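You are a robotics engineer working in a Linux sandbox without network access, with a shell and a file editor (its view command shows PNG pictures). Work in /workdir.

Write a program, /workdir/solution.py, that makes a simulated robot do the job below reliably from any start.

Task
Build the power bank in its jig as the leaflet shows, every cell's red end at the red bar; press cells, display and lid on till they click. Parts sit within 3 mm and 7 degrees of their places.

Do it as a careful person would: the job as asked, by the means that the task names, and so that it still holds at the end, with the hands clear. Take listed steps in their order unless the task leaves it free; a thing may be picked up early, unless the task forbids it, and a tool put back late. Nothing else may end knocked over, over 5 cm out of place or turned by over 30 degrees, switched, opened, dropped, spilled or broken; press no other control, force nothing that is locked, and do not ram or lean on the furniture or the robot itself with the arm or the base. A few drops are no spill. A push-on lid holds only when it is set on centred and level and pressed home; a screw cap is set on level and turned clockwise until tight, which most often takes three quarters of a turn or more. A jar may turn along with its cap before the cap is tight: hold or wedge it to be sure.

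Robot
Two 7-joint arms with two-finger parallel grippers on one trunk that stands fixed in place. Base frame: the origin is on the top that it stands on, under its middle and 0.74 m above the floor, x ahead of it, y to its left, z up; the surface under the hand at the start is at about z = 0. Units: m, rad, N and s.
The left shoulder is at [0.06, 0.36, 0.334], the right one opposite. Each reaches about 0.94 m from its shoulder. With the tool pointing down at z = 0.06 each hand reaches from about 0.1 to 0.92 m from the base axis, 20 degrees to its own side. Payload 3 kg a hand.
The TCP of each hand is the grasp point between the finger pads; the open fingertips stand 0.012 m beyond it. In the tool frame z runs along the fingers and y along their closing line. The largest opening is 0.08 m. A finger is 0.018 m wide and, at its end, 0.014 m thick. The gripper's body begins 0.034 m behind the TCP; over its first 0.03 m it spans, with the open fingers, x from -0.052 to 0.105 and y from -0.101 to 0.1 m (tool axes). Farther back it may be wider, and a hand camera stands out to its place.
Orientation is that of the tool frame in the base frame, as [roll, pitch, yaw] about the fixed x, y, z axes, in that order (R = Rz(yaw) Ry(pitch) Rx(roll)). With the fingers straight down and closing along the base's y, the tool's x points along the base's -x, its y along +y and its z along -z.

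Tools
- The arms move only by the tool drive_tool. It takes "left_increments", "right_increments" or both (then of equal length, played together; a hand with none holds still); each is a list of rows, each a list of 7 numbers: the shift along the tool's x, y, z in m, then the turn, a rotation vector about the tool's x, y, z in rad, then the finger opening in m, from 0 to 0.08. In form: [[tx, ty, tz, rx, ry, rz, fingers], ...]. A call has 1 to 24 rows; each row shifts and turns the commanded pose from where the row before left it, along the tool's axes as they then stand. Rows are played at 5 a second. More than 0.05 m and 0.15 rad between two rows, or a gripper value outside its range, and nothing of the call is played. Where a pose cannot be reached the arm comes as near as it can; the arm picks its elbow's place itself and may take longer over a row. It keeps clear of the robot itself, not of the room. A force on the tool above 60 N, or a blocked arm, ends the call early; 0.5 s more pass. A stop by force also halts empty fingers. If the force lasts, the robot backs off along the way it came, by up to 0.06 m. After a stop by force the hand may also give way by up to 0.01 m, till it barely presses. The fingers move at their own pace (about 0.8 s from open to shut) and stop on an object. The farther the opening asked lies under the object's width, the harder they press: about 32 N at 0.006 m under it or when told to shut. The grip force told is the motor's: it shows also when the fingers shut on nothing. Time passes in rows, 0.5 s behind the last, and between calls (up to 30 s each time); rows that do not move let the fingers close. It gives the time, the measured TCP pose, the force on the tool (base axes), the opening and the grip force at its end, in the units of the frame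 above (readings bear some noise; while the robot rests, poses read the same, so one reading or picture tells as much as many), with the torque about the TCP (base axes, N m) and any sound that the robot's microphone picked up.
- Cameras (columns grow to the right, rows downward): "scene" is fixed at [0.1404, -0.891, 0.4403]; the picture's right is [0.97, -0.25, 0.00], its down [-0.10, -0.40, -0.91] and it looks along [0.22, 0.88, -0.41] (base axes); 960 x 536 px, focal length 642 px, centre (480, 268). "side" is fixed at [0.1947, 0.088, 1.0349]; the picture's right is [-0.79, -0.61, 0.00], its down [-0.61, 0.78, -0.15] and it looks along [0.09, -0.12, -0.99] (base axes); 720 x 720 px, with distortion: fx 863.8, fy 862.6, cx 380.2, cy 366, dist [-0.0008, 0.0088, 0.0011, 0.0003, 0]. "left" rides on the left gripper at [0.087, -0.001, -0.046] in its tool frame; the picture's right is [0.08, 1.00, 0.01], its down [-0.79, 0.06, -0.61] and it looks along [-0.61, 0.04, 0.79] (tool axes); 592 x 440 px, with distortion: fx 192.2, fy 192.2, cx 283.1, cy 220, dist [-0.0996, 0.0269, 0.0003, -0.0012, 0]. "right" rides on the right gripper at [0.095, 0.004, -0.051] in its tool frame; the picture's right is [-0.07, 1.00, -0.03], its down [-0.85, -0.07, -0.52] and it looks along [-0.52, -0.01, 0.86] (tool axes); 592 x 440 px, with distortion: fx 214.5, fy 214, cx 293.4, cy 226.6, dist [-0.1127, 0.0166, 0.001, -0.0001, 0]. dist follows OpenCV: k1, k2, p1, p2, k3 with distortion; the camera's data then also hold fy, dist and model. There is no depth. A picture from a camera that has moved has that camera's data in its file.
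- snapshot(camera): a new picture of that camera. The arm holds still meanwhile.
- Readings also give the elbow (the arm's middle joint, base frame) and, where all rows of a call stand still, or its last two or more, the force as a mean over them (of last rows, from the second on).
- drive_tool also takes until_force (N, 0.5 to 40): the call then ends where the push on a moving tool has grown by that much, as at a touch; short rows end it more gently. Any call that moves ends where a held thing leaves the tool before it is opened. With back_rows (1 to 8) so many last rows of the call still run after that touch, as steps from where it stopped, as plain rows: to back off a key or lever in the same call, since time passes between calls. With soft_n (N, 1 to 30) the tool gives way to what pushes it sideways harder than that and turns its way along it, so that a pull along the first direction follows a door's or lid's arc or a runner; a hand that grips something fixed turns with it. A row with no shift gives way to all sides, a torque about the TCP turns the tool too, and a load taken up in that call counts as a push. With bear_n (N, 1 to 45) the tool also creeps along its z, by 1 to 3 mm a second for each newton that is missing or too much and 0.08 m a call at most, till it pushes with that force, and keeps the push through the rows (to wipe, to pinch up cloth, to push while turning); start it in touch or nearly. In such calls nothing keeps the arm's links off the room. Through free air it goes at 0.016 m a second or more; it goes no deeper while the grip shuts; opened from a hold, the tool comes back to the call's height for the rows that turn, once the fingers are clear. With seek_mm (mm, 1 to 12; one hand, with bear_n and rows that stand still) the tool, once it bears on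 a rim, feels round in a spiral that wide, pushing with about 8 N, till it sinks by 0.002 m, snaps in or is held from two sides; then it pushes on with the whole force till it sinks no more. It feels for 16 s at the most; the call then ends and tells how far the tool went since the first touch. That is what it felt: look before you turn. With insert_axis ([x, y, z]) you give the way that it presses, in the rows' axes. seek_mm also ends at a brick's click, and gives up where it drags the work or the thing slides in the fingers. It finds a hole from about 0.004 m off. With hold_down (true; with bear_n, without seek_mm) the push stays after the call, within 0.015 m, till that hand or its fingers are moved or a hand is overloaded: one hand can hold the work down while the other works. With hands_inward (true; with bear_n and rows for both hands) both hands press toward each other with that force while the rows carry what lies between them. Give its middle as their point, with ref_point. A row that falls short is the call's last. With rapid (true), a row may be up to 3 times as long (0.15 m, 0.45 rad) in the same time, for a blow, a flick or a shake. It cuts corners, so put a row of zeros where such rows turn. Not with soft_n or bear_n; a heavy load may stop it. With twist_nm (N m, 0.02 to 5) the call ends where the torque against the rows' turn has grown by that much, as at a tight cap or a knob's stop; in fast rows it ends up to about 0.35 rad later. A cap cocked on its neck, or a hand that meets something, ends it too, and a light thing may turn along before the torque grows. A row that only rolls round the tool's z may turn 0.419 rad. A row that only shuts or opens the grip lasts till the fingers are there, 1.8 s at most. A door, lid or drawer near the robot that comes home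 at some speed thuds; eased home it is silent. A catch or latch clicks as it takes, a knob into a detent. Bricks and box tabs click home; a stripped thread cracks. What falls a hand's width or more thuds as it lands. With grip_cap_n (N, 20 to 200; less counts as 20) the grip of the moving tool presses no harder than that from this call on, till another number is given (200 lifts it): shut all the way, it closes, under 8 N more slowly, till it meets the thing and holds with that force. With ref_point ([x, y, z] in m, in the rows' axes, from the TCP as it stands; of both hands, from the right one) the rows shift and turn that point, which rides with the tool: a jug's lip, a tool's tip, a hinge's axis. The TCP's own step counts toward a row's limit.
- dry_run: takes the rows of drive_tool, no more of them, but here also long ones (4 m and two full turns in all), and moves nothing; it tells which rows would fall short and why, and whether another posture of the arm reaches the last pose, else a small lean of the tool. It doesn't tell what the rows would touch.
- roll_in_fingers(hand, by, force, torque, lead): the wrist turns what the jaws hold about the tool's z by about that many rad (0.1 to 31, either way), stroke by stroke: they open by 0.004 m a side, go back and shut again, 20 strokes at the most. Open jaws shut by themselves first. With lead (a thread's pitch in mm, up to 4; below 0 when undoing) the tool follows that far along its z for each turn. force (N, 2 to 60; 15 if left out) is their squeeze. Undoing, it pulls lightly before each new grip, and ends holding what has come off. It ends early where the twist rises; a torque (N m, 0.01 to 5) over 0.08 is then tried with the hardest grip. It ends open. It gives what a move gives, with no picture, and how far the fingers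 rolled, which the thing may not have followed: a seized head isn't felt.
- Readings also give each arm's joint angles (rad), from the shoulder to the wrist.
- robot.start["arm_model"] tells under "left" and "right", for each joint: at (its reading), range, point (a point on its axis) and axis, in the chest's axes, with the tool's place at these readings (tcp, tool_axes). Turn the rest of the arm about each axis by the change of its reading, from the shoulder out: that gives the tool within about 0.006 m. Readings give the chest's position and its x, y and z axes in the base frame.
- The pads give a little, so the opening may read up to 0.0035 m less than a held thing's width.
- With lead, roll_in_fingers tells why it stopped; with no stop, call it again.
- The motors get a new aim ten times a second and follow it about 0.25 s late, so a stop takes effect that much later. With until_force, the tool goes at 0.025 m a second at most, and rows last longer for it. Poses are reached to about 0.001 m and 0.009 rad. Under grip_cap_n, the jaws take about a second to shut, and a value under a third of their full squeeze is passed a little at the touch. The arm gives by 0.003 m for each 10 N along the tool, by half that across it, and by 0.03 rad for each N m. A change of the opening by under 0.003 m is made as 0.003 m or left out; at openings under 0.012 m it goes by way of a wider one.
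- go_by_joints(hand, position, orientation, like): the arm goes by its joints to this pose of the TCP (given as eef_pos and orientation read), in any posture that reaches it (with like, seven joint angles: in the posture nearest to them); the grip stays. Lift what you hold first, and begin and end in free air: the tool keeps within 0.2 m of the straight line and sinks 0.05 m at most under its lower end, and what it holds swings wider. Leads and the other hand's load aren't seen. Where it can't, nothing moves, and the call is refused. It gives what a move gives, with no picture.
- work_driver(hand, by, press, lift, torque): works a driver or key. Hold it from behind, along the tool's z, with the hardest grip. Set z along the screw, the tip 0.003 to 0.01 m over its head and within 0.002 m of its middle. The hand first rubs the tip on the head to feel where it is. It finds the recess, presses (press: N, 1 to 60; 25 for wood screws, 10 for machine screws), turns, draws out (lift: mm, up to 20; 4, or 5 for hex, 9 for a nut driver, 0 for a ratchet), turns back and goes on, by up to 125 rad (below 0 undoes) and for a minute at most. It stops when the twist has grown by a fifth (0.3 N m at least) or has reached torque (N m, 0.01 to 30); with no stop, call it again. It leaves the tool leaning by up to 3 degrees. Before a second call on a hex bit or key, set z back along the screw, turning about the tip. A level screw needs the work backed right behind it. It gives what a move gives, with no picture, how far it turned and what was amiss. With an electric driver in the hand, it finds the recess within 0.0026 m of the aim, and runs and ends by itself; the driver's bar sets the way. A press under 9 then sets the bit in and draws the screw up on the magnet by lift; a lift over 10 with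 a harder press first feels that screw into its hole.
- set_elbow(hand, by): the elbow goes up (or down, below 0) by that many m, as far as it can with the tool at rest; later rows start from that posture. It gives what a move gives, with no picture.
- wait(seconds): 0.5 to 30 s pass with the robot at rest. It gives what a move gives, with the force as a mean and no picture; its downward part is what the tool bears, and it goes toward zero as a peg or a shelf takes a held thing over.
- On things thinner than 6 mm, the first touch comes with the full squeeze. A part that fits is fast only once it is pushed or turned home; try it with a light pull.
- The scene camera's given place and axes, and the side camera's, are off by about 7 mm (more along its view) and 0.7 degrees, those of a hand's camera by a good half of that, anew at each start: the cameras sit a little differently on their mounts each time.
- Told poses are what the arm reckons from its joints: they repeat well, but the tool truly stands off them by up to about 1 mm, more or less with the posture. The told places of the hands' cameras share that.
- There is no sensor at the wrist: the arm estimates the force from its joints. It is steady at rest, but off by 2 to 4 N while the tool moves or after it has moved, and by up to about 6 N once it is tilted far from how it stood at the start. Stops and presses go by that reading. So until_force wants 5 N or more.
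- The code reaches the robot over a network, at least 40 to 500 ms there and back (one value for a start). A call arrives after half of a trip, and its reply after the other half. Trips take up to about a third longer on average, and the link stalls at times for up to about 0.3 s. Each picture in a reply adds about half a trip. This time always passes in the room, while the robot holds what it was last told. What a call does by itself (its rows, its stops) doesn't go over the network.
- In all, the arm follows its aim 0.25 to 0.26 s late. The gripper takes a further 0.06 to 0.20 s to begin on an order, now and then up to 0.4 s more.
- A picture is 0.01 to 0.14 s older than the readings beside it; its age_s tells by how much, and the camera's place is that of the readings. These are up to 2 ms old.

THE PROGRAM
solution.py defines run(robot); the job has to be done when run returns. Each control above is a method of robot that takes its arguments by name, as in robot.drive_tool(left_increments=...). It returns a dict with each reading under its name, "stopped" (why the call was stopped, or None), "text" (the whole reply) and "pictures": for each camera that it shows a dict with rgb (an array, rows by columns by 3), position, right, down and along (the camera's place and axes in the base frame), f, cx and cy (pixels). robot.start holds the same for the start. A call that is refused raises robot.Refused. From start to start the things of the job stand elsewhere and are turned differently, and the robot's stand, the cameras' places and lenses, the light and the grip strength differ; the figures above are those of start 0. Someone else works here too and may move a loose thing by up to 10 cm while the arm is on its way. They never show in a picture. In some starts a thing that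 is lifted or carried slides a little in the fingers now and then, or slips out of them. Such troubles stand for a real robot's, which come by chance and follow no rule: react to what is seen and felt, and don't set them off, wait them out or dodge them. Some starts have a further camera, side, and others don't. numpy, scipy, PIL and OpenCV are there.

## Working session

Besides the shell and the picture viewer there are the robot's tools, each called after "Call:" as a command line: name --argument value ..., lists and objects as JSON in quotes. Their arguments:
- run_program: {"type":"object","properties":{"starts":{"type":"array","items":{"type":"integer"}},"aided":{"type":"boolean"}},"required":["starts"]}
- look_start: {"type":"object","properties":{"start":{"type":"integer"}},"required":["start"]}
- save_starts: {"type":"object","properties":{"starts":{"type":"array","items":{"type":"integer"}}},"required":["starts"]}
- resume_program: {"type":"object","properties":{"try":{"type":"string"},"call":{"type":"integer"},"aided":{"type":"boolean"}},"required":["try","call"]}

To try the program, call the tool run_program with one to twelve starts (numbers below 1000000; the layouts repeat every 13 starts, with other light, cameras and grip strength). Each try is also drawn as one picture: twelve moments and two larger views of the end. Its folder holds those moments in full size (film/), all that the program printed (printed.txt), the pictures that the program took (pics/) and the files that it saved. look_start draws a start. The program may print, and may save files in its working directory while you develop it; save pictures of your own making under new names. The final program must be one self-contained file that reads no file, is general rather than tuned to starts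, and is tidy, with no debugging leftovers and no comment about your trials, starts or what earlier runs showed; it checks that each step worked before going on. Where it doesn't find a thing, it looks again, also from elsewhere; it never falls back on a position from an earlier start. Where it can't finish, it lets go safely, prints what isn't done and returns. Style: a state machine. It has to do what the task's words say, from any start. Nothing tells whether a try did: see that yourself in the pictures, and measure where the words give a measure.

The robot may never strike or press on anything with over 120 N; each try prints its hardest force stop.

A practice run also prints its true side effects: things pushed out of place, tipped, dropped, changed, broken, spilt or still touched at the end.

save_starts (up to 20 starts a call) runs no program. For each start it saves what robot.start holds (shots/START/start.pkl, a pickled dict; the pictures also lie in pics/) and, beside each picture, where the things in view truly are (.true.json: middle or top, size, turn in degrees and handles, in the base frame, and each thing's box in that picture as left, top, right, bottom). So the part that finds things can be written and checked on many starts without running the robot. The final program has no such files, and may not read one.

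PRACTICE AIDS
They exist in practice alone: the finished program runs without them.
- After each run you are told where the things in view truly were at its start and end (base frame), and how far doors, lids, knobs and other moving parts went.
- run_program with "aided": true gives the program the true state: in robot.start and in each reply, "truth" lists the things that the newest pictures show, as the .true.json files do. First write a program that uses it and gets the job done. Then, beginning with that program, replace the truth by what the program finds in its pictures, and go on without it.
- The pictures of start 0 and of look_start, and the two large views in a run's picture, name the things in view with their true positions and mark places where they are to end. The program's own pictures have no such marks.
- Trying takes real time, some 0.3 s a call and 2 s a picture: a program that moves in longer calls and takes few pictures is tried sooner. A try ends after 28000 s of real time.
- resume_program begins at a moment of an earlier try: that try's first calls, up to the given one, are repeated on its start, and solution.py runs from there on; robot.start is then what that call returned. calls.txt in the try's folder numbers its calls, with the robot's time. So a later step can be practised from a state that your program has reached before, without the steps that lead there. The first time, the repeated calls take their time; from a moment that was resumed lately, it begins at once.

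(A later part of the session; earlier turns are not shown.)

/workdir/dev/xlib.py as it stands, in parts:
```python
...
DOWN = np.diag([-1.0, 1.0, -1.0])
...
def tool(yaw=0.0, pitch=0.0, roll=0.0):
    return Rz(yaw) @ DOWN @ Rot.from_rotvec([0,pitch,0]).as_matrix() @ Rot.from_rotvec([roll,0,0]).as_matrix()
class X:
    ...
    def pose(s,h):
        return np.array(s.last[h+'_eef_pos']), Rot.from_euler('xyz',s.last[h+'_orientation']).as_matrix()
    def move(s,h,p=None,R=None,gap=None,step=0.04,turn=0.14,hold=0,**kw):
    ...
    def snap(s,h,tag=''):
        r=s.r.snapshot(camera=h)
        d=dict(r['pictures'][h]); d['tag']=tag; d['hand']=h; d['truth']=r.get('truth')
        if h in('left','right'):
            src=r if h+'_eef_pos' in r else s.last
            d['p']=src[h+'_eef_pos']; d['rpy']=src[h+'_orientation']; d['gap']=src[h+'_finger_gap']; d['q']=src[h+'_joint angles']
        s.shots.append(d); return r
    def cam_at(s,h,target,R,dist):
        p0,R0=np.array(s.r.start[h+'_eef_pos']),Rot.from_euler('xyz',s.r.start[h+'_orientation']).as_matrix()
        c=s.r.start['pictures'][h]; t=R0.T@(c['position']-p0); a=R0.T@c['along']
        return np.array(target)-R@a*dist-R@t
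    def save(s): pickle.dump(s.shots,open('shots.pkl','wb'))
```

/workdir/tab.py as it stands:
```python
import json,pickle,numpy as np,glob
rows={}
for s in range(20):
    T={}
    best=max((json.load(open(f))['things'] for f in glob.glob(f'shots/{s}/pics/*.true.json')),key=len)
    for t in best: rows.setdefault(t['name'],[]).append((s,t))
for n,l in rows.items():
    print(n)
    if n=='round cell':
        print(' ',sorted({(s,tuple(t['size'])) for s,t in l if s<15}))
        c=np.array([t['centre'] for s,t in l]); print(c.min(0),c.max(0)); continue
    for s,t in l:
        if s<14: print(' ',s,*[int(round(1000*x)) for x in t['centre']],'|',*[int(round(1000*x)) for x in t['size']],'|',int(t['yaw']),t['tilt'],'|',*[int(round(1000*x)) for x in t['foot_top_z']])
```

Call:
run_program --starts '[4]' --aided true

```text
start 4: the program ran to its end; ended at 144 s after 106 calls; force stops 0; side effects: none; picture: runs/003_start4/film.png
truly, at the start (base frame, m): power bank shell middle [0.461, -0.002, 0.002], turned -88.0 degrees; red contact bar middle [0.491, 0.217, 0.003], turned -91.0 degrees; black contact bar middle [0.449, 0.218, 0.003], turned -91.0 degrees; power bank board middle [0.375, -0.154, 0.007], turned -91.0 degrees; port plate middle [0.238, -0.165, 0.005], turned -1.0 degrees; cell strap middle [0.298, -0.2, 0.003], turned -91.0 degrees; lamp reflector middle [0.218, -0.211, 0.0], turned -79.0 degrees; power button middle [0.23, 0.073, -0.003], turned 102.0 degrees; round cell middle [0.427, 0.36, 0.0], turned -126.0 degrees; round cell middle [0.375, 0.22, 0.004], turned -91.0 degrees; round cell middle [0.374, 0.165, 0.004], turned -91.0 degrees; round cell middle [0.277, 0.347, -0.001], turned -131.0 degrees; round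 cell middle [0.27, 0.221, 0.004], turned -91.0 degrees; round cell middle [0.269, 0.167, 0.004], turned -91.0 degrees; charge display middle [0.144, -0.16, -0.005], turned 96.0 degrees; power bank lid middle [0.388, -0.332, 0.008], turned 13.0 degrees
truly, at the end (base frame, m): power bank shell middle [0.461, -0.002, 0.002], turned -88.0 degrees; red contact bar middle [0.491, 0.217, 0.003], turned -91.0 degrees; black contact bar middle [0.449, 0.218, 0.003], turned -91.0 degrees; power bank board middle [0.375, -0.154, 0.007], turned -91.0 degrees; port plate middle [0.238, -0.165, 0.005], turned -1.0 degrees; cell strap middle [0.298, -0.2, 0.003], turned -91.0 degrees; lamp reflector middle [0.218, -0.211, 0.0], turned -79.0 degrees; power button middle [0.23, 0.073, -0.003], turned 102.0 degrees; round cell middle [0.427, 0.36, 0.0], turned -126.0 degrees; round cell middle [0.375, 0.22, 0.004], turned -91.0 degrees; round cell middle [0.374, 0.165, 0.004], turned -91.0 degrees; round cell middle [0.277, 0.347, -0.001], turned -131.0 degrees; round cell middle [0.27, 0.221, 0.004], turned -91.0 degrees; round cell middle [0.269, 0.167, 0.004], turned -91.0 degrees; charge display middle [0.144, -0.16, -0.005], turned 96.0 degrees; power bank lid middle [0.388, -0.332, 0.008], turned 13.0 degrees
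[-0.0022, -0.002 , -0.    ]))
0.6493635177612305 (array([-0.0007, -0.0002,  0.0003]), array([ 0.0012, -0.005 , -0.002 ]))
0.5561904907226562 taken dict_keys(['stopped', 'text', 'taken', 'truth', 'pictures'])
(array([-0.0001,  0.0002, -0.0003]), array([-0.0014,  0.005 ,  0.0008]))
(array([-0.0002,  0.    ,  0.001 ]), array([-0.0014, -0.003 , -0.0014]))
(array([ 0.0008, -0.0001, -0.0012]), array([ 0.0058,  0.006 , -0.0004]))
(array([-0.0006,  0.0001, -0.0012]), array([-0.0075, -0.006 , -0.0025]))
(array([-0.0008,  0.0005, -0.0004]), array([ 0.0014, -0.001 ,  0.0004]))
(array([ 0.0008, -0.0002,  0.0006]), array([0.0005, 0.004 , 0.0009]))
(array([-0.0009, -0.0003, -0.0004]), array([0.0004, 0.001 , 0.0008]))
(array([0.0011, 0.0006, 0.0001]), array([0.0004, 0.001 , 0.0018]))
(array([-0.0006, -0.0009,  0.0013]), array([0.0014, 0.001 , 0.0024]))
shellL (array([-0.0012,  0.0001, -0.0006]), array([-0.0036,  0.007 ,  0.0056]))
shellL (array([ 0.0003,  0.0011, -0.0009]), array([ 0.002 ,  0.006 , -0.0016]))
shellL (array([0.0011, 0.0004, 0.0005]), array([-0.0023,  0.0041, -0.0004]))
shellM (array([0.0004, 0.0003, 0.0008]), array([-0.0036,  0.002 , -0.0016]))
shellM (array([ 0.0001,  0.0003, -0.0005]), array([-0.0029, -0.0011, -0.0026]))
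shellM (array([-0.0005,  0.0006,  0.0003]), array([0.0052, 0.0007, 0.0036]))
shellR (array([ 0.0002, -0.0006, -0.0005]), array([-0.0016, -0.003 ,  0.0016]))
shellR (array([-0.0009, -0.0005,  0.    ]), array([ 0.0003, -0.0016, -0.0026]))
shellR (array([ 0.0006, -0.0001, -0.0002]), array([-0.0032, -0.0011, -0.0004]))
board (array([-0.0006, -0.0003,  0.0004]), array([-0.0016,  0.003 ,  0.0036]))
board (array([ 0.0003, -0.0004, -0.0008]), array([ 0.0032, -0.0011, -0.0036]))
board (array([-0.001 , -0.0003, -0.0006]), array([-0.0042, -0.0009,  0.0036]))
strap (array([ 0.0005, -0.0004, -0.0002]), array([-0.0076,  0.004 ,  0.0016]))
strap (array([-0.0002, -0.0004,  0.0004]), array([-0.0022,  0.0012, -0.0036]))
strap (array([-0.0002, -0.0002, -0.0002]), array([-0.0013, -0.0014,  0.0016]))
plate (array([ 0.0005, -0.0004,  0.0001]), array([0.0036, 0.    , 0.0066]))
plate (array([-0.0005, -0.0014, -0.0001]), array([ 0.0022, -0.0012, -0.0016]))
plate (array([-0.0001, -0.0001, -0.0003]), array([-0.0088,  0.0021,  0.0016]))
jig (array([ 0.0005,  0.0003, -0.001 ]), array([-0.0036,  0.    , -0.0016]))
jig (array([ 0.0002,  0.    , -0.0002]), array([-0.0029,  0.0052, -0.0016]))
jig (array([ 0.0002, -0.0008, -0.0005]), array([ 0.0001,  0.0006, -0.0034]))
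```

```bash
cd /workdir; ls runs/003_start4 runs/003_start4/pics | head -30; head -c 3000 runs/003_start4/printed.txt; head -5 runs/003_start4/calls.txt | cut -c1-300; du -sh runs/003_start4; df -h . | tail -1; which gcc g++ cc clang; python3 -c "
import pkgutil; print([m.name for m in pkgutil.iter_modules() if 'site-packages' in str(m.module_finder)])"
```

```text
runs/003_start4:
calls.txt
film
film.png
pics
printed.txt
shots.pkl
solution.py

runs/003_start4/pics:
000_left.json
000_left.png
000_right.json
000_right.png
000_scene.json
000_scene.png
000_side.json
000_side.png
003_right.json
003_right.png
006_right.json
006_right.png
008_right.json
008_right.png
010_right.json
010_right.png
013_right.json
013_right.png
015_right.json
015_right.png
/workdir/runs/003_start4 ['.link', 'solution.py', 'printed.txt', 'pics'] 2
[{'name': 'power bank shell', 'centre': [0.461, -0.002, 0.002], 'size': [0.198, 0.08, 0.024], 'yaw': -88.0, 'tilt': 0, 'foot_top_z': [-0.01, 0.014]}, {'name': 'red contact bar', 'centre': [0.491, 0.217, 0.003], 'size': [0.142, 0.003, 0.018], 'yaw': -91.0, 'tilt': 0, 'foot_top_z': [-0.006, 0.012]}]
clock: 2.1
left_eef_pos: [0.4492, 0.3506, 0.32]
left_orientation: [-3.14, 0.002, 3.14]
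left_wrist_force: [-1.6, -2.1, -1.4]
left_wrist_torque: [0.29, -0.2, 0.11]
left_finger_gap: 0.0801
left_gripper_force: 0.0
left_joint angles: [0.154, -0.48, -0.122, 2.585, -0.063, 1.031, 0.075]
left_elbow: [-0.0111, 0.381, 0.652]
right_eef_pos: [0.5876, -0.2863, 0.2769]
right_orientation: [-3.141, 0.0, 3.142]
right_wrist_force: [0.2, 0.2, 0.2]
right_wrist_torque: [0.01, 0.0, 0.05]
right_finger_gap: 0.0801
right_gripper_force: 0.1
right_joint angles: [0.08, 0.017, 0.058, 2.197, -0.002, 0.927, 0.141]
right_elbow: [0.1468, -0.348, 0.6489]
left joints allow a turn about the tool's z of: [4.538, -2.967]
chest position: [0.0, -0.0001, 0.334]
chest axes: [[1.0, 0.0, 0.0], [0.0, 1.0, 0.0], [0.0, 0.0, 1.0]] dict_keys(['stopped', 'text', 'clock', 'left_eef_pos', 'left_orientation', 'left_wrist_force', 'left_wrist_torque', 'left_finger_gap', 'left_gripper_force', 'left_joint angles', 'left_elbow', 'right_eef_pos', 'right_orientation', 'right_wrist_force', 'right_wrist_torque', 'right_finger_gap', 'right_gripper_force', 'right_joint angles', 'right_elbow', "left joints allow a turn about the tool's z of", 'chest position', 'chest axes', 'truth', 'pictures']) [] 0.9033505916595459 (array([-0.0008,  0.0006,  0.    ]), array([-0.0022, -0.002 , -0.    ]))
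0.6493635177612305 (array([-0.0007, -0.0002,  0.0003]), array([ 0.0012, -0.005 , -0.002 ]))
0.5561904907226562 taken dict_keys(['stopped', 'text', 'taken', 'truth', 'pictures'])
(array([-0.0001,  0.0002, -0.0003]), array([-0.0014,  0.005 ,  0.0008]))
(array([-0.0002,  0.    ,  0.001 ]), array([-0.0014, -0.003 , -0.0014]))
(array([ 0.0008, -0.0001, -0.0012]), array([ 0.0058,  0.006 , -0.0004]))
(array([-0.0006,  0.0001, -0.0012]), array([-0.0075, -0.006 , -0.0025]))
(array([-0.0008,  0.0005, -0.0004]), array([ 0.0014, -0.001 ,  0.0004]))
(array([ 0.0008, -0.0002,  0.0006]), array([0.0005, 0.004 , 0.0009]))
(array([-0.0009, -0.0003, -0.0004]), array([0.0004, 0.001 , 0.0008]))
(array([0.0011, 0.0006, 0.0001]), array([0.0004, 0.001 , 0.0018]))
(array([-0.0006, -0.0009,  0.0013]), array([0.0014, 0.001 , 0.0024]))
shellL (array([-0.0012,  0.0001, -0.0006]), array([-0.0036,  0.007 ,  0.0056]))
shellL (array([ 0.0003,  0.0011, -0.0009]), array([ 0.002 ,  0.006 , -0.0016]))
shellL (array([0.0011, 0.0004, 0.0005]), array([-0.0023,  0.0041, -0.0004]))
shellM (array([0.0004, 0.0003, 0.0008]), array([-0.0036,  0.002 , -0.0016]))
shellM (array([ 0.0001,  0.0003, -0.0005]), array([-0.0029, -0.0011, -0.0026]))
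shellM (array([-0.0005,  0.0006,  0.0003]), array([0.0052, 0.00071 2.1 s drive_tool
2 3.6 s drive_tool
3 3.8 s snapshot
4 5.9 s drive_tool
5 6.1 s snapshot
48M	runs/003_start4
/dev/vda        252G  1.6G   80G   2% /
['OpenGL', 'PIL', 'absl', 'etils', 'fsspec', 'glfw', 'importlib_resources', 'mujoco', 'numpy', 'scipy', 'typing_extensions', 'zipp']which: no gcc in (/usr/local/sbin:/usr/local/bin:/usr/sbin:/usr/bin:/sbin:/bin)
which: no g++ in (/usr/local/sbin:/usr/local/bin:/usr/sbin:/usr/bin:/sbin:/bin)
which: no cc in (/usr/local/sbin:/usr/local/bin:/usr/sbin:/usr/bin:/sbin:/bin)
which: no clang in (/usr/local/sbin:/usr/local/bin:/usr/sbin:/usr/bin:/sbin:/bin)
```

```bash
cd /workdir; cat > dev/vlib.py <<'E'
import numpy as np, cv2, pickle
from scipy.spatial.transform import Rotation as Rot
np.set_printoptions(precision=4, suppress=True, linewidth=200)
def load(run): return pickle.load(open(f'/workdir/runs/{run}/shots.pkl','rb'))
def sheet(ims,cols,name='a',labels=None):
    h=max(i.shape[0] for i in ims); w=max(i.shape[1] for i in ims)
    rows=(len(ims)+cols-1)//cols
    out=np.zeros((rows*h,cols*w,3),np.uint8)
    for k,i in enumerate(ims):
        if i.ndim==2: i=np.dstack([i]*3)
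        i=np.ascontiguousarray(np.clip(i,0,255).astype(np.uint8))
        if labels is not None: cv2.putText(i,str(labels[k]),(3,14),0,0.5,(255,255,0),1)
        out[k//cols*h:k//cols*h+i.shape[0],k%cols*w:k%cols*w+i.shape[1]]=i
    cv2.imwrite(f'/workdir/v/{name}.png',out[...,::-1])
def up(i,k): return cv2.resize(np.ascontiguousarray(i),None,fx=k,fy=k,interpolation=cv2.INTER_CUBIC)
E
cd dev; python3 -c "
from vlib import *
S=load('003_start4'); print([(i,s['tag']) for i,s in enumerate(S)])
ids=[2,3,5,6,8,9]
sheet([up(S[i]['rgb'][:330][::-1,::-1],1.6) for i in ids],2,labels=ids)
"
```

```text
[(0, ''), (1, 'leaf'), (2, 'leaf'), (3, 'leaf'), (4, 'leaf'), (5, 'leaf'), (6, 'leaf'), (7, 'leaf'), (8, 'leaf'), (9, 'leaf'), (10, 'shellL'), (11, 'shellL'), (12, 'shellL'), (13, 'shellL'), (14, 'shellM'), (15, 'shellM'), (16, 'shellM'), (17, 'shellM'), (18, 'shellR'), (19, 'shellR'), (20, 'shellR'), (21, 'shellR'), (22, 'board'), (23, 'board'), (24, 'board'), (25, 'board'), (26, 'strap'), (27, 'strap'), (28, 'strap'), (29, 'strap'), (30, 'plate'), (31, 'plate'), (32, 'plate'), (33, 'plate'), (34, 'jig'), (35, 'jig'), (36, 'jig'), (37, 'jig')]
```

View /workdir/v/a.png

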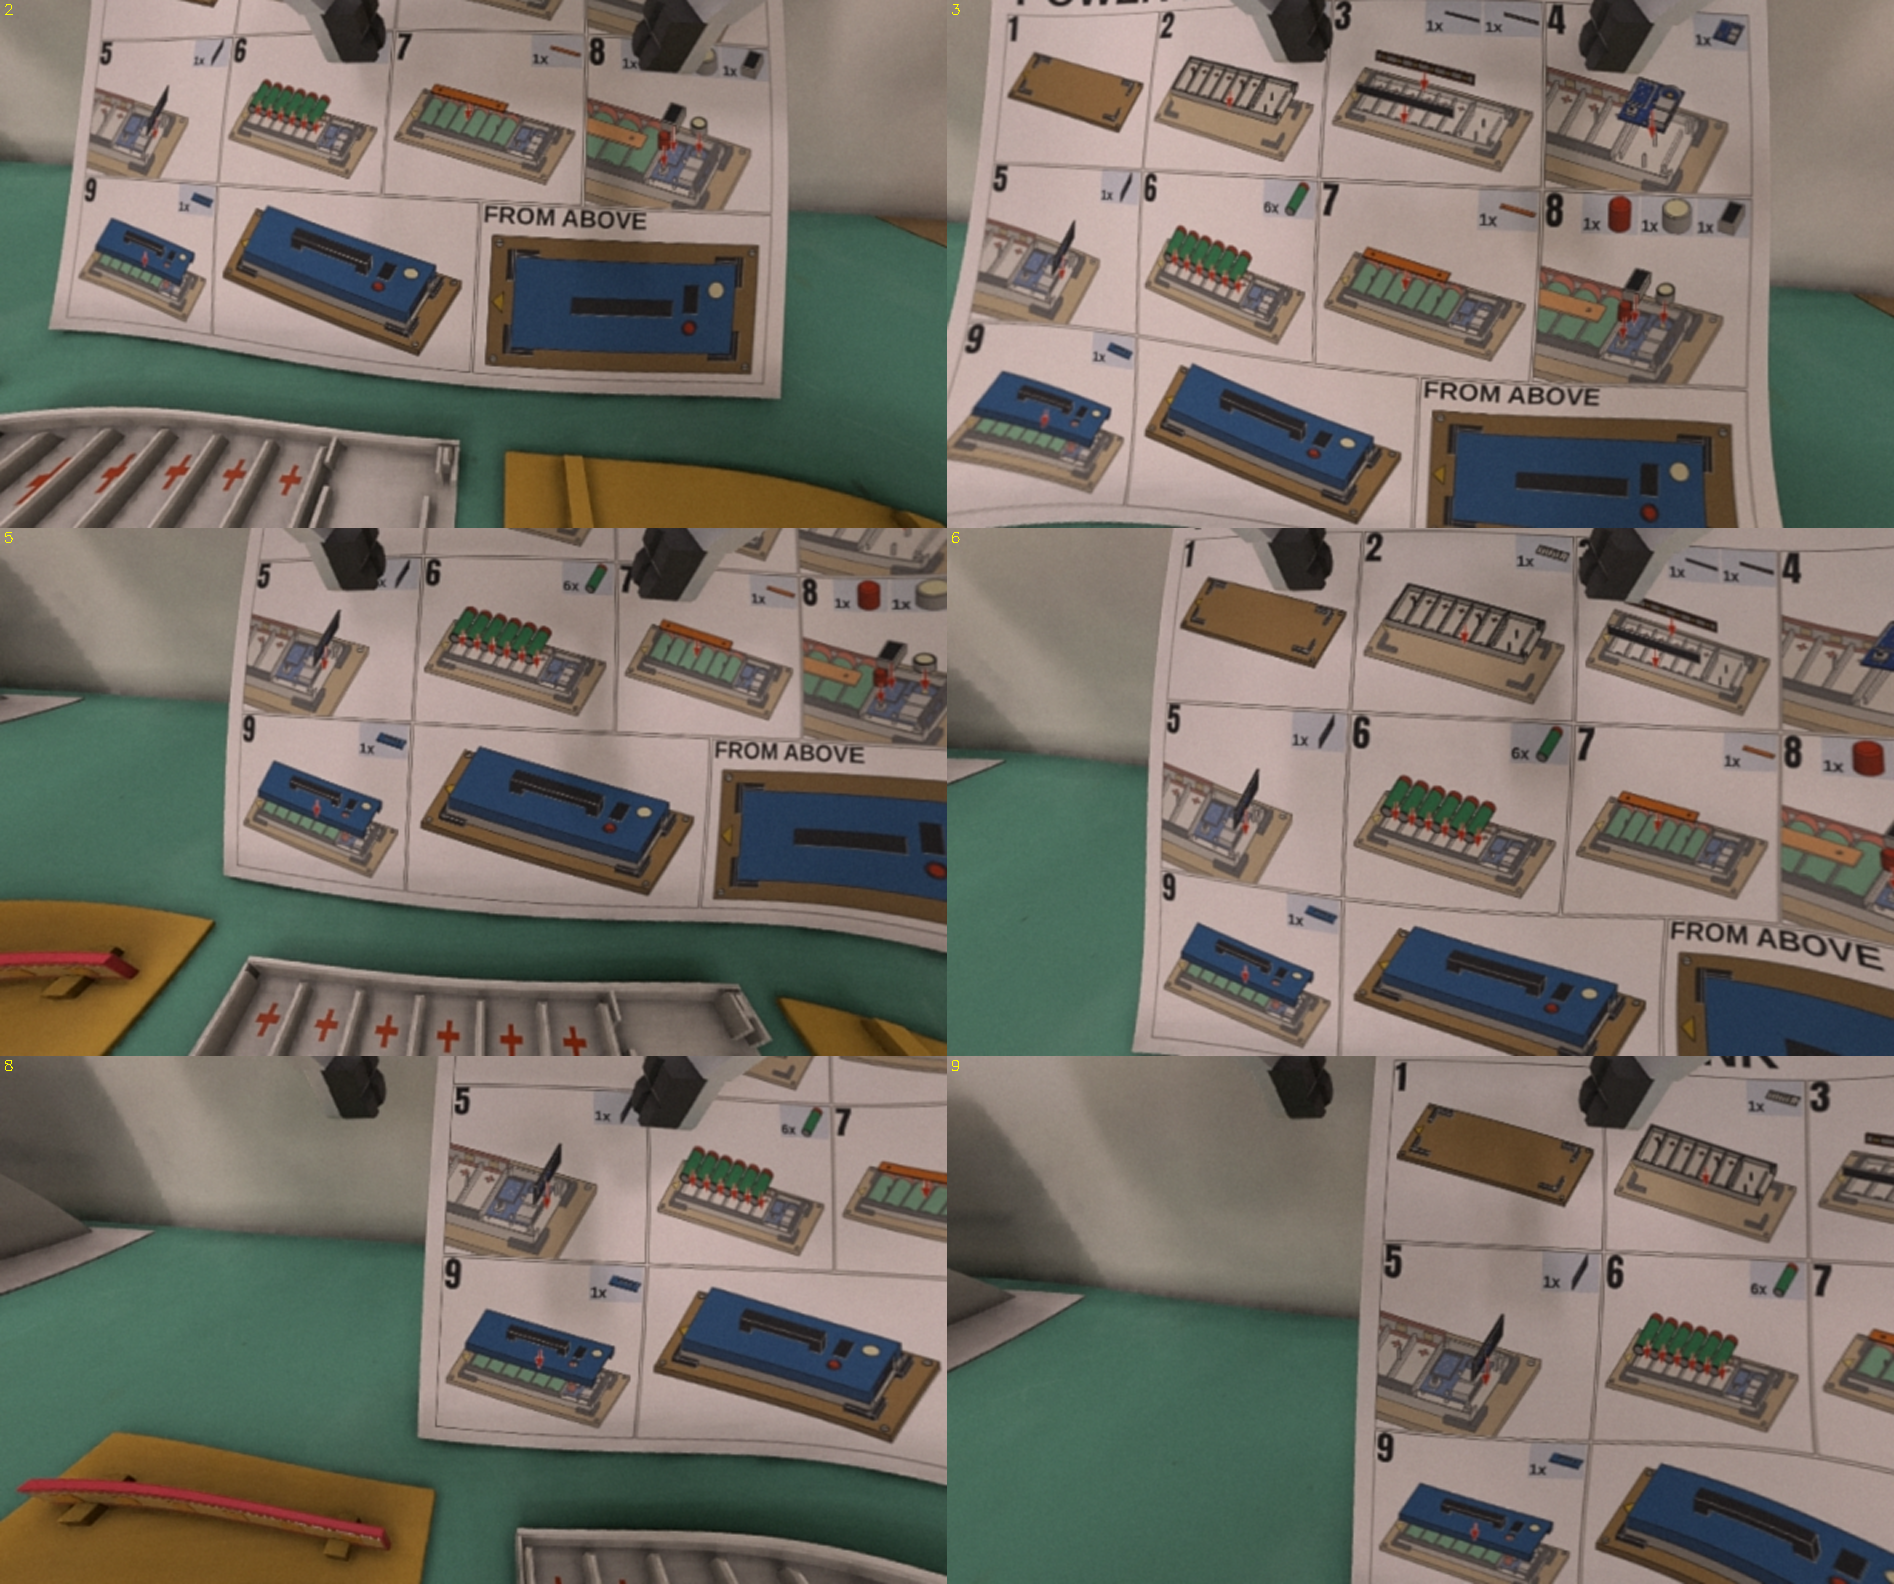

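```bash
cd /workdir/dev; python3 -c "
from vlib import *
S=load('003_start4')
ids=[10,18,20,21]
sheet([up(S[i]['rgb'][:270,60:540][::-1,::-1],2) for i in ids],2,labels=ids)
ids=[22,23,24,25,26,30,31,34]
sheet([up(S[i]['rgb'][:200,80:520][::-1,::-1],2) for i in ids],2,'b',labels=ids)
"
```

```text
(no output)
```

View /workdir/v/a.png

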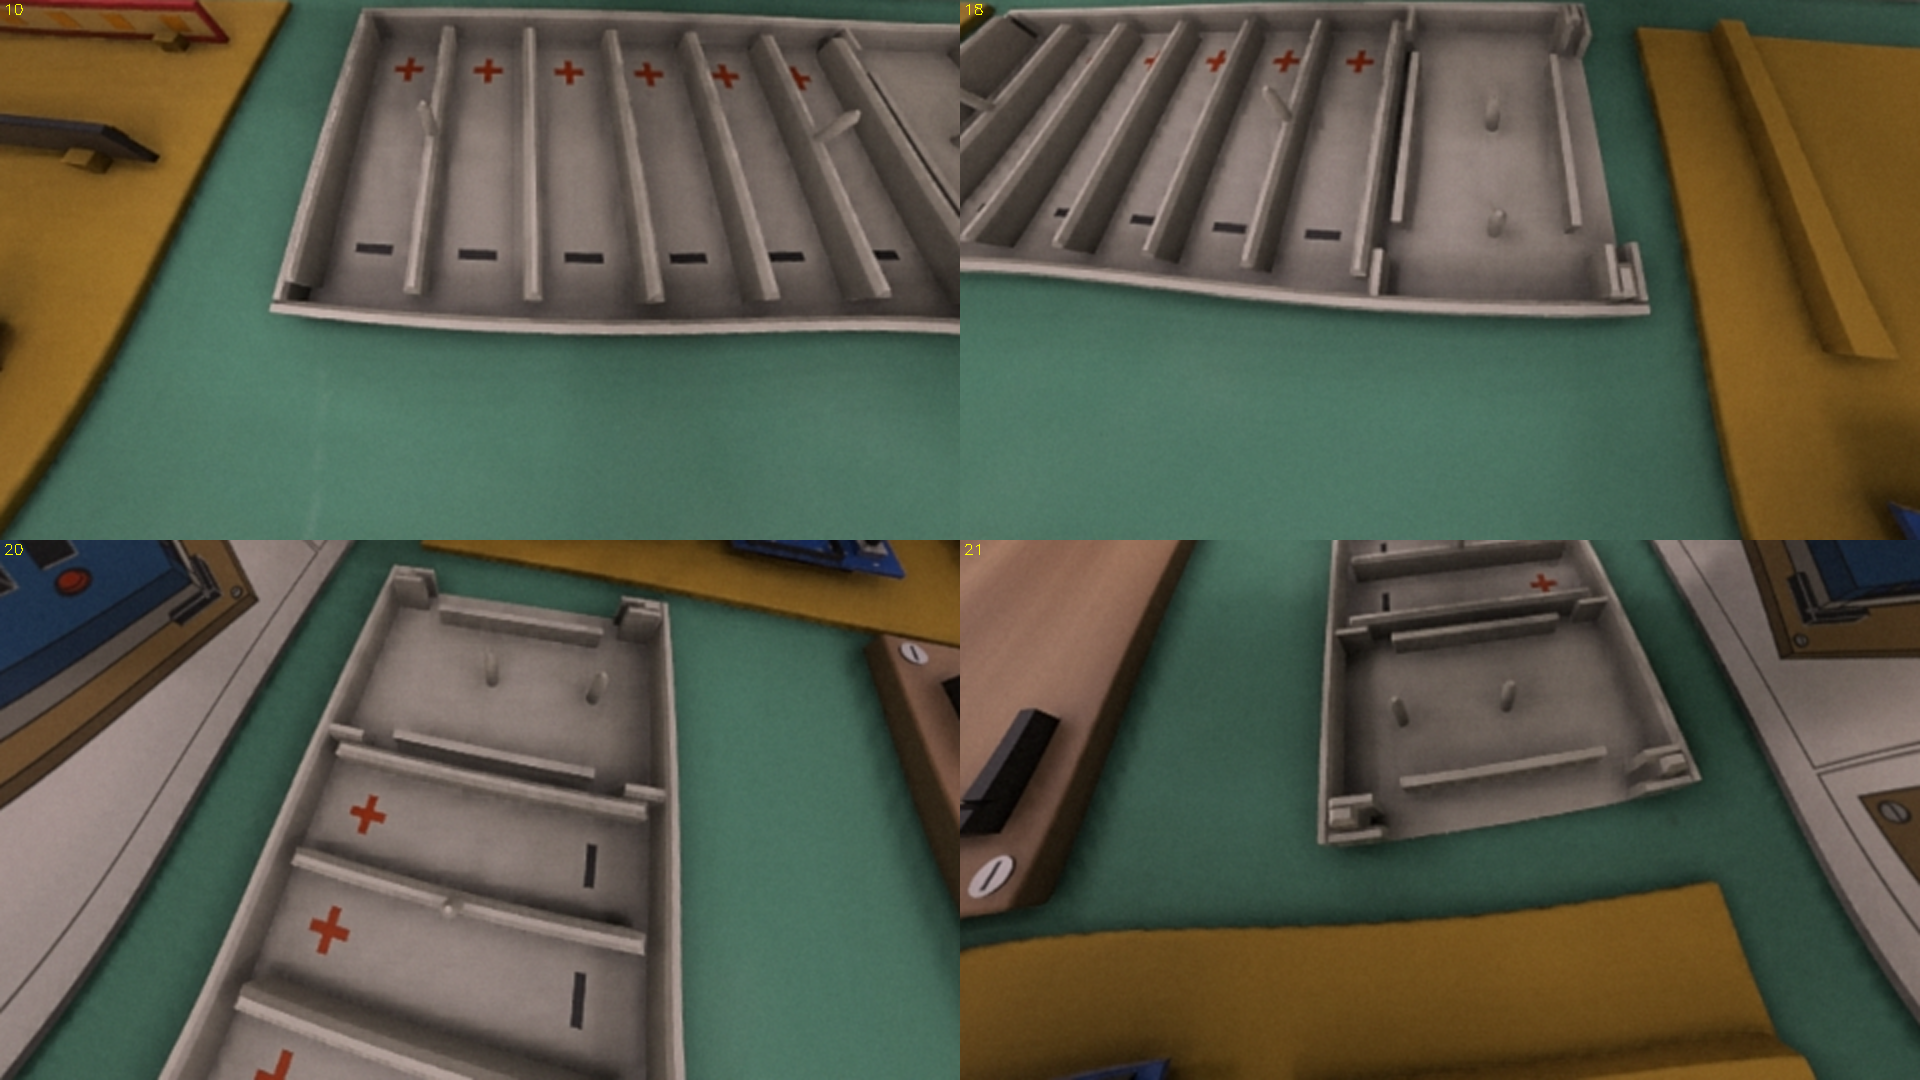

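View /workdir/v/b.png

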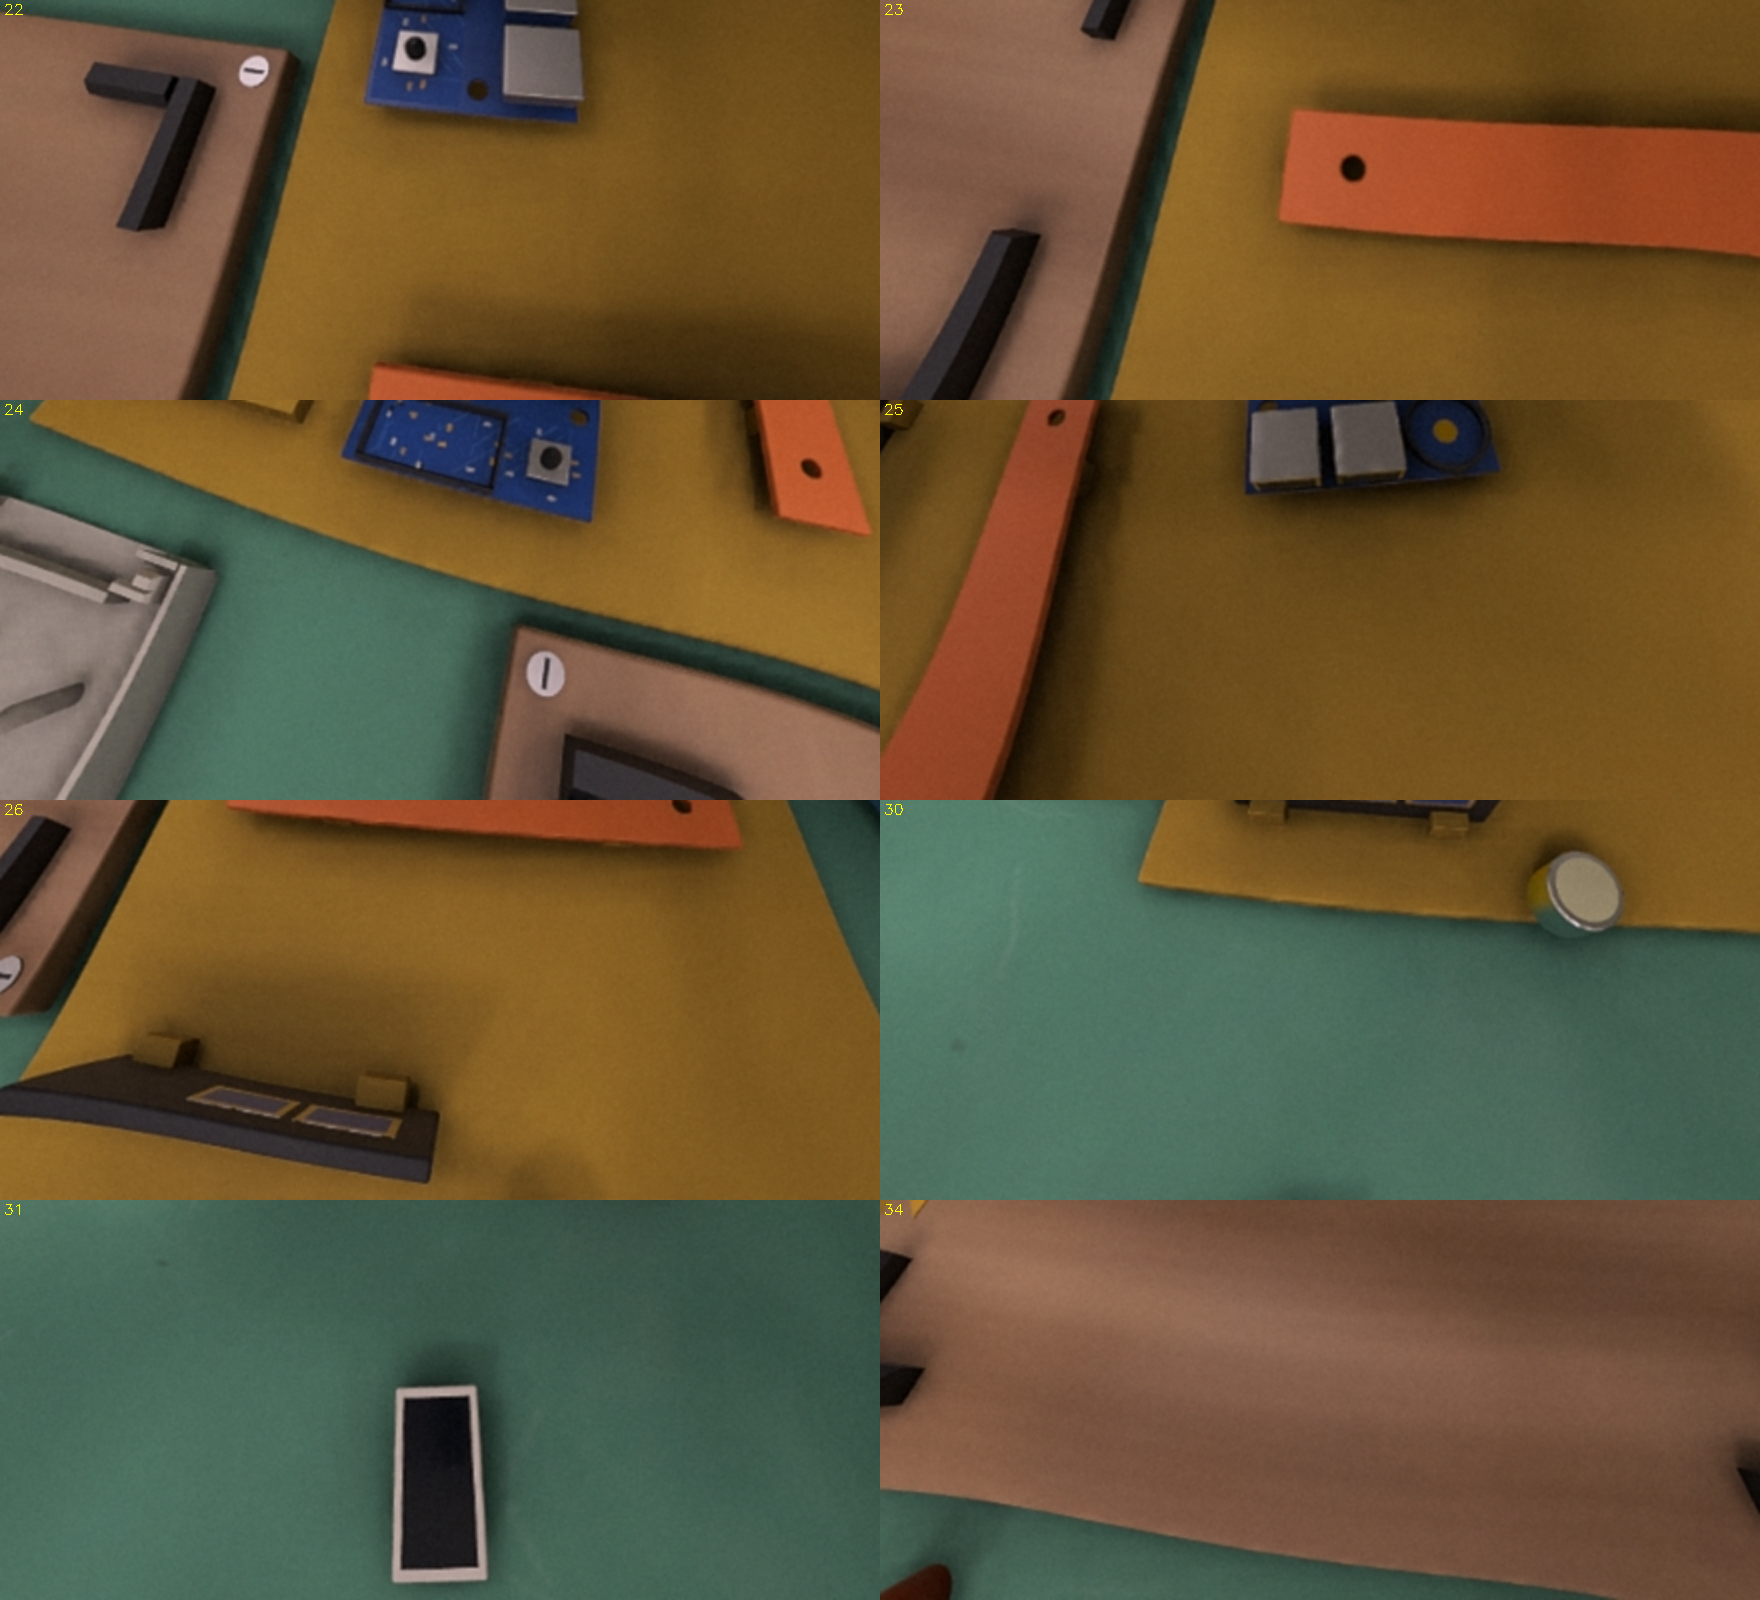

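```bash
cd /workdir; cat > dev/x2.py <<'E'
def run(robot):
    x=X(robot)
    x.move('left',[0.45,0.40,0.32])
    x.move('right',[0.40,-0.15,0.25])
    h='right'
    x.move(h,[0.32,-0.05,0.06])
    def rd():
        p,R=x.pose(h); return np.r_[1000*(p-[0.32,-0.05,0.06]),1000*Rot.from_matrix(R@DOWN.T).as_rotvec()].round(1), x.last[h+'_wrist_force']
    print('arr',*rd())
    for row in [[0]*6]*3+[[-0.0003,0,0,0,0,0]]*6+[[0.0003,0,0,0,0,0]]*6+[[0,0.0003,0,0,0,0]]*5+[[0,-0.0003,0,0,0,0]]*5+[[0,0,0.002,0,0,0]]*8+[[0,0,-0.002,0,0,0]]*4+[[0]*6]*2:
        x.last=robot.drive_tool(right_increments=[row+[0.08]]); print(row[:3],*rd())
    print(robot.dry_run(right_increments=[[0.16,-0.35,0.05,0,0,0,0.08]]))
    def orbit(h,name,c,yaws,dist=0.125,pitches=(0.0,0.58)):
        for yaw in yaws:
            for pitch in pitches:
                R=tool(yaw,pitch); p=x.cam_at(h,c,R,dist)
                if p[2]<0.045: p[2]=0.045
                x.move(h,p,R); x.snap(h,name)
                if np.abs(x.err[0]).max()>0.003: print(name,yaw,pitch,x.err)
    orbit(h,'jig',(0.31,0.0,0),(1.5,0.7,0,-0.9),0.19)
    orbit(h,'jigR',(0.31,-0.09,0),(-0.9,0,1.5),0.12)
    orbit(h,'shell',(0.461,0.0,0),(1.2,0,-1.2),0.18)
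    orbit(h,'shellR',(0.45,-0.07,0),(-0.5,0,0.5),0.12,(0,0.3))
    orbit(h,'board',(0.375,-0.154,0.005),(2.6,1.5,0,-1.5),0.12)
    orbit(h,'strap',(0.29,-0.19,0.005),(0,1.5,2.6),0.14)
    orbit(h,'lid',(0.388,-0.332,0.01),(2.6,1.5,0,-1.5),0.17)
    x.move(h,[0.40,-0.35,0.25],tool(0,0))
    h='left'
    orbit(h,'jig',(0.31,0.0,0),(0.9,0,-0.7,-1.5),0.19)
    orbit(h,'button',(0.23,0.073,0),(-2.5,-1.5,0),0.11)
    orbit(h,'shell',(0.461,0.0,0),(-1.2,0,1.2),0.18)
    orbit(h,'bars',(0.47,0.217,0),(1.4,0,-1.4,-2.6),0.15)
    orbit(h,'cells',(0.375,0.19,0),(-2.6,-1.4,0,1.4),0.13)
    orbit(h,'cell',(0.427,0.36,0),(1.4,0,-1.4),0.12)
    x.save()
E
cat dev/xlib.py dev/x2.py > solution.py
```

```text
(no output)
```

Call:
run_program --starts '[4]'

```text
start 4: the program ran to its end; ended at 270 s after 224 calls; force stops 0; side effects: none; picture: runs/004_start4/film.png
truly, at the start (base frame, m): power bank shell middle [0.461, -0.002, 0.002], turned -88.0 degrees; red contact bar middle [0.491, 0.217, 0.003], turned -91.0 degrees; black contact bar middle [0.449, 0.218, 0.003], turned -91.0 degrees; power bank board middle [0.375, -0.154, 0.007], turned -91.0 degrees; port plate middle [0.238, -0.165, 0.005], turned -1.0 degrees; cell strap middle [0.298, -0.2, 0.003], turned -91.0 degrees; lamp reflector middle [0.218, -0.211, 0.0], turned -79.0 degrees; power button middle [0.23, 0.073, -0.003], turned 102.0 degrees; round cell middle [0.427, 0.36, 0.0], turned -126.0 degrees; round cell middle [0.375, 0.22, 0.004], turned -91.0 degrees; round cell middle [0.374, 0.165, 0.004], turned -91.0 degrees; round cell middle [0.277, 0.347, -0.001], turned -131.0 degrees; round cell middle [0.27, 0.221, 0.004], turned -91.0 degrees; round cell middle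 [0.269, 0.167, 0.004], turned -91.0 degrees; charge display middle [0.144, -0.16, -0.005], turned 96.0 degrees; power bank lid middle [0.388, -0.332, 0.008], turned 13.0 degrees
truly, at the end (base frame, m): power bank shell middle [0.461, -0.002, 0.002], turned -88.0 degrees; red contact bar middle [0.491, 0.217, 0.003], turned -91.0 degrees; black contact bar middle [0.449, 0.218, 0.003], turned -91.0 degrees; power bank board middle [0.375, -0.154, 0.007], turned -91.0 degrees; port plate middle [0.238, -0.165, 0.005], turned -1.0 degrees; cell strap middle [0.298, -0.2, 0.003], turned -91.0 degrees; lamp reflector middle [0.218, -0.211, 0.0], turned -79.0 degrees; power button middle [0.23, 0.073, -0.003], turned 102.0 degrees; round cell middle [0.427, 0.36, 0.0], turned -126.0 degrees; round cell middle [0.375, 0.22, 0.004], turned -91.0 degrees; round cell middle [0.374, 0.165, 0.004], turned -91.0 degrees; round cell middle [0.277, 0.347, -0.001], turned -131.0 degrees; round cell middle [0.27, 0.221, 0.004], turned -91.0 degrees; round cell middle [0.269, 0.167, 0.004], turned -91.0 degrees; charge display middle [0.144, -0.16, -0.005], turned 96.0 degrees; power bank lid middle [0.388, -0.332, 0.008], turned 13.0 degrees
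, 0.8]
[0.0003, 0, 0] [ 1.3  0.2  0.4 -0.6 -0.   0.4] [0.8, 0.3, 0.7]
[0, 0.0003, 0] [ 0.   0.4  0.3 -0.6 -0.   0.4] [0.4, 0.3, 0.5]
[0, 0.0003, 0] [ 0.   0.4  0.3 -0.6 -0.   0.4] [0.4, 0.4, 0.6]
[0, 0.0003, 0] [ 1.2  1.1  0.2 -0.6 -0.   0.4] [0.8, 0.7, 0.5]
[0, 0.0003, 0] [ 1.1  1.1  0.2 -0.6 -0.   0.4] [0.9, 0.8, 0.5]
[0, 0.0003, 0] [ 0.5  1.7  0.2 -0.6 -0.   0.4] [0.7, 0.7, 0.4]
[0, -0.0003, 0] [ 0.5  1.7  0.3 -0.6 -0.   0.4] [0.6, 0.6, 0.4]
[0, -0.0003, 0] [ 0.8  0.9  0.4 -0.6 -0.   0.4] [0.6, 0.5, 0.3]
[0, -0.0003, 0] [ 0.8  0.9  0.4 -0.6 -0.   0.4] [0.6, 0.5, 0.3]
[0, -0.0003, 0] [ 0.8  0.9  0.4 -0.6 -0.   0.4] [0.6, 0.6, 0.3]
[0, -0.0003, 0] [ 0.8  0.9  0.4 -0.6 -0.   0.4] [0.5, 0.4, 0.2]
[0, 0, 0.002] [ 0.5  0.1 -1.1 -0.6  0.  -1.6] [0.3, 0.1, 0.3]
[0, 0, 0.002] [ 0.4  0.1 -3.1 -0.6  0.  -1.6] [1.1, -0.3, 0.3]
[0, 0, 0.002] [ 0.4  0.3 -5.5 -0.6 -0.   0.4] [0.7, 0.1, 0.4]
[0, 0, 0.002] [ 0.4  0.2 -7.8 -0.6 -0.   0.4] [1.0, 0.3, 0.2]
[0, 0, 0.002] [ 0.6  0.  -9.6 -0.6  0.  -1.6] [1.5, 0.0, 0.1]
[0, 0, 0.002] [  0.6   0.2 -11.6  -0.6   0.   -1.6] [1.6, -0.1, -0.5]
[0, 0, 0.002] [  0.4   0.3 -13.8  -0.6  -0.    0.4] [1.1, 0.2, -0.9]
[0, 0, 0.002] [  0.5   0.5 -15.7  -0.6  -0.    0.4] [1.1, 0.0, -1.0]
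[0, 0, -0.002] [  0.7   0.1 -13.4  -0.6   0.   -1.6] [1.8, -0.1, -2.0]
[0, 0, -0.002] [  0.4   0.1 -11.7  -0.6   0.   -1.6] [1.5, 0.0, -2.0]
[0, 0, -0.002] [ 0.5  0.1 -9.8 -0.6 -0.   0.4] [1.2, -0.4, -1.7]
[0, 0, -0.002] [ 0.5 -0.1 -7.7 -0.6 -0.   0.4] [1.2, -0.1, -1.9]
[0, 0, 0] [ 0.5 -0.1 -7.8 -0.6 -0.   0.4] [1.2, -0.2, -1.8]
[0, 0, 0] [ 0.5 -0.1 -7.8 -0.6 -0.   0.4] [1.2, -0.2, -1.8]
{'stopped': None, 'text': "right hand would fall short: row 1 (row 1: the arm would meet the robot's body; short by 0.156 m and 0.0 rad; no clear posture reaches the last pose from here)", 'right hand would fall short': "row 1 (row 1: the arm would meet the robot's body; short by 0.156 m and 0.0 rad; no clear posture reaches the last pose from here)", 'pictures': {}}
strap 2.6 0.58 (array([ 0.0209, -0.013 ,  0.0099]), array([ 0.2125,  0.3494, -0.0018]))
STOP stopped in row 1 (right hand): the arm was blocked (arm near the robot's body); the commanded pose is now the measured one
lid 2.6 0.0 (array([-0.1225,  0.1538, -0.0349]), array([-0.086 , -0.1455, -0.0033]))
STOP stopped in row 1 (right hand): the arm was blocked (arm near the robot's body); the commanded pose is now the measured one
lid 2.6 0.58 (array([-0.0784,  0.1273, -0.025 ]), array([ 0.2127,  0.3493, -0.0028]))
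```

```bash
cd /workdir; head -17 runs/004_start4/printed.txt; cd dev;  python3 -c "
from vlib import *
S=load('004_start4'); print([(i,s['tag']) for i,s in enumerate(S) if i==0 or S[i-1]['tag']!=s['tag']])
"
```

```text
arr [ 0.6  0.2  1.2 -1.6 -2.  -1.6] [1.4, 0.5, -0.2]
[0, 0, 0] [ 0.5  0.1  0.4 -0.6 -0.   0.4] [1.2, 0.7, 0.2]
[0, 0, 0] [ 0.6  0.1  0.4 -0.6 -0.   0.4] [1.2, 0.8, 0.1]
[0, 0, 0] [ 0.6  0.1  0.4 -0.6 -0.   0.4] [1.2, 0.7, 0.0]
[-0.0003, 0, 0] [ 0.6  0.1  0.4 -0.6 -0.   0.4] [1.3, 0.8, 0.1]
[-0.0003, 0, 0] [ 0.6  0.1  0.4 -0.6 -0.   0.4] [1.3, 0.7, 0.1]
[-0.0003, 0, 0] [ 1.6  0.5  0.7 -0.6 -0.   0.4] [1.1, 0.3, 0.4]
[-0.0003, 0, 0] [ 1.6  0.5  0.7 -0.6 -0.   0.4] [1.0, 0.3, 0.4]
[-0.0003, 0, 0] [ 1.6  0.5  0.7 -0.6 -0.   0.4] [1.1, 0.3, 0.2]
[-0.0003, 0, 0] [ 2.5  0.2  0.4 -0.6 -0.   0.4] [0.6, 0.1, 0.5]
[0.0003, 0, 0] [ 2.1  0.4  0.5 -0.6 -0.   0.4] [0.5, 0.0, 0.3]
[0.0003, 0, 0] [ 2.1  0.4  0.5 -0.6 -0.   0.4] [0.6, 0.1, 0.5]
[0.0003, 0, 0] [ 1.2  0.2  0.4 -0.6 -0.   0.4] [0.8, 0.4, 0.7]
[0.0003, 0, 0] [ 1.3  0.2  0.4 -0.6 -0.   0.4] [0.8, 0.3, 0.7]
[0.0003, 0, 0] [ 1.3  0.2  0.3 -0.6 -0.   0.4] [0.8, 0.4, 0.8]
[0.0003, 0, 0] [ 1.3  0.2  0.4 -0.6 -0.   0.4] [0.8, 0.3, 0.7]
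[0, 0.0003, 0] [ 0.   0.4  0.3 -0.6 -0.   0.4] [0.4, 0.3, 0.5]
[(0, 'jig'), (8, 'jigR'), (14, 'shell'), (20, 'shellR'), (26, 'board'), (34, 'strap'), (40, 'lid'), (48, 'jig'), (56, 'button'), (62, 'shell'), (68, 'bars'), (76, 'cells'), (84, 'cell')]
```

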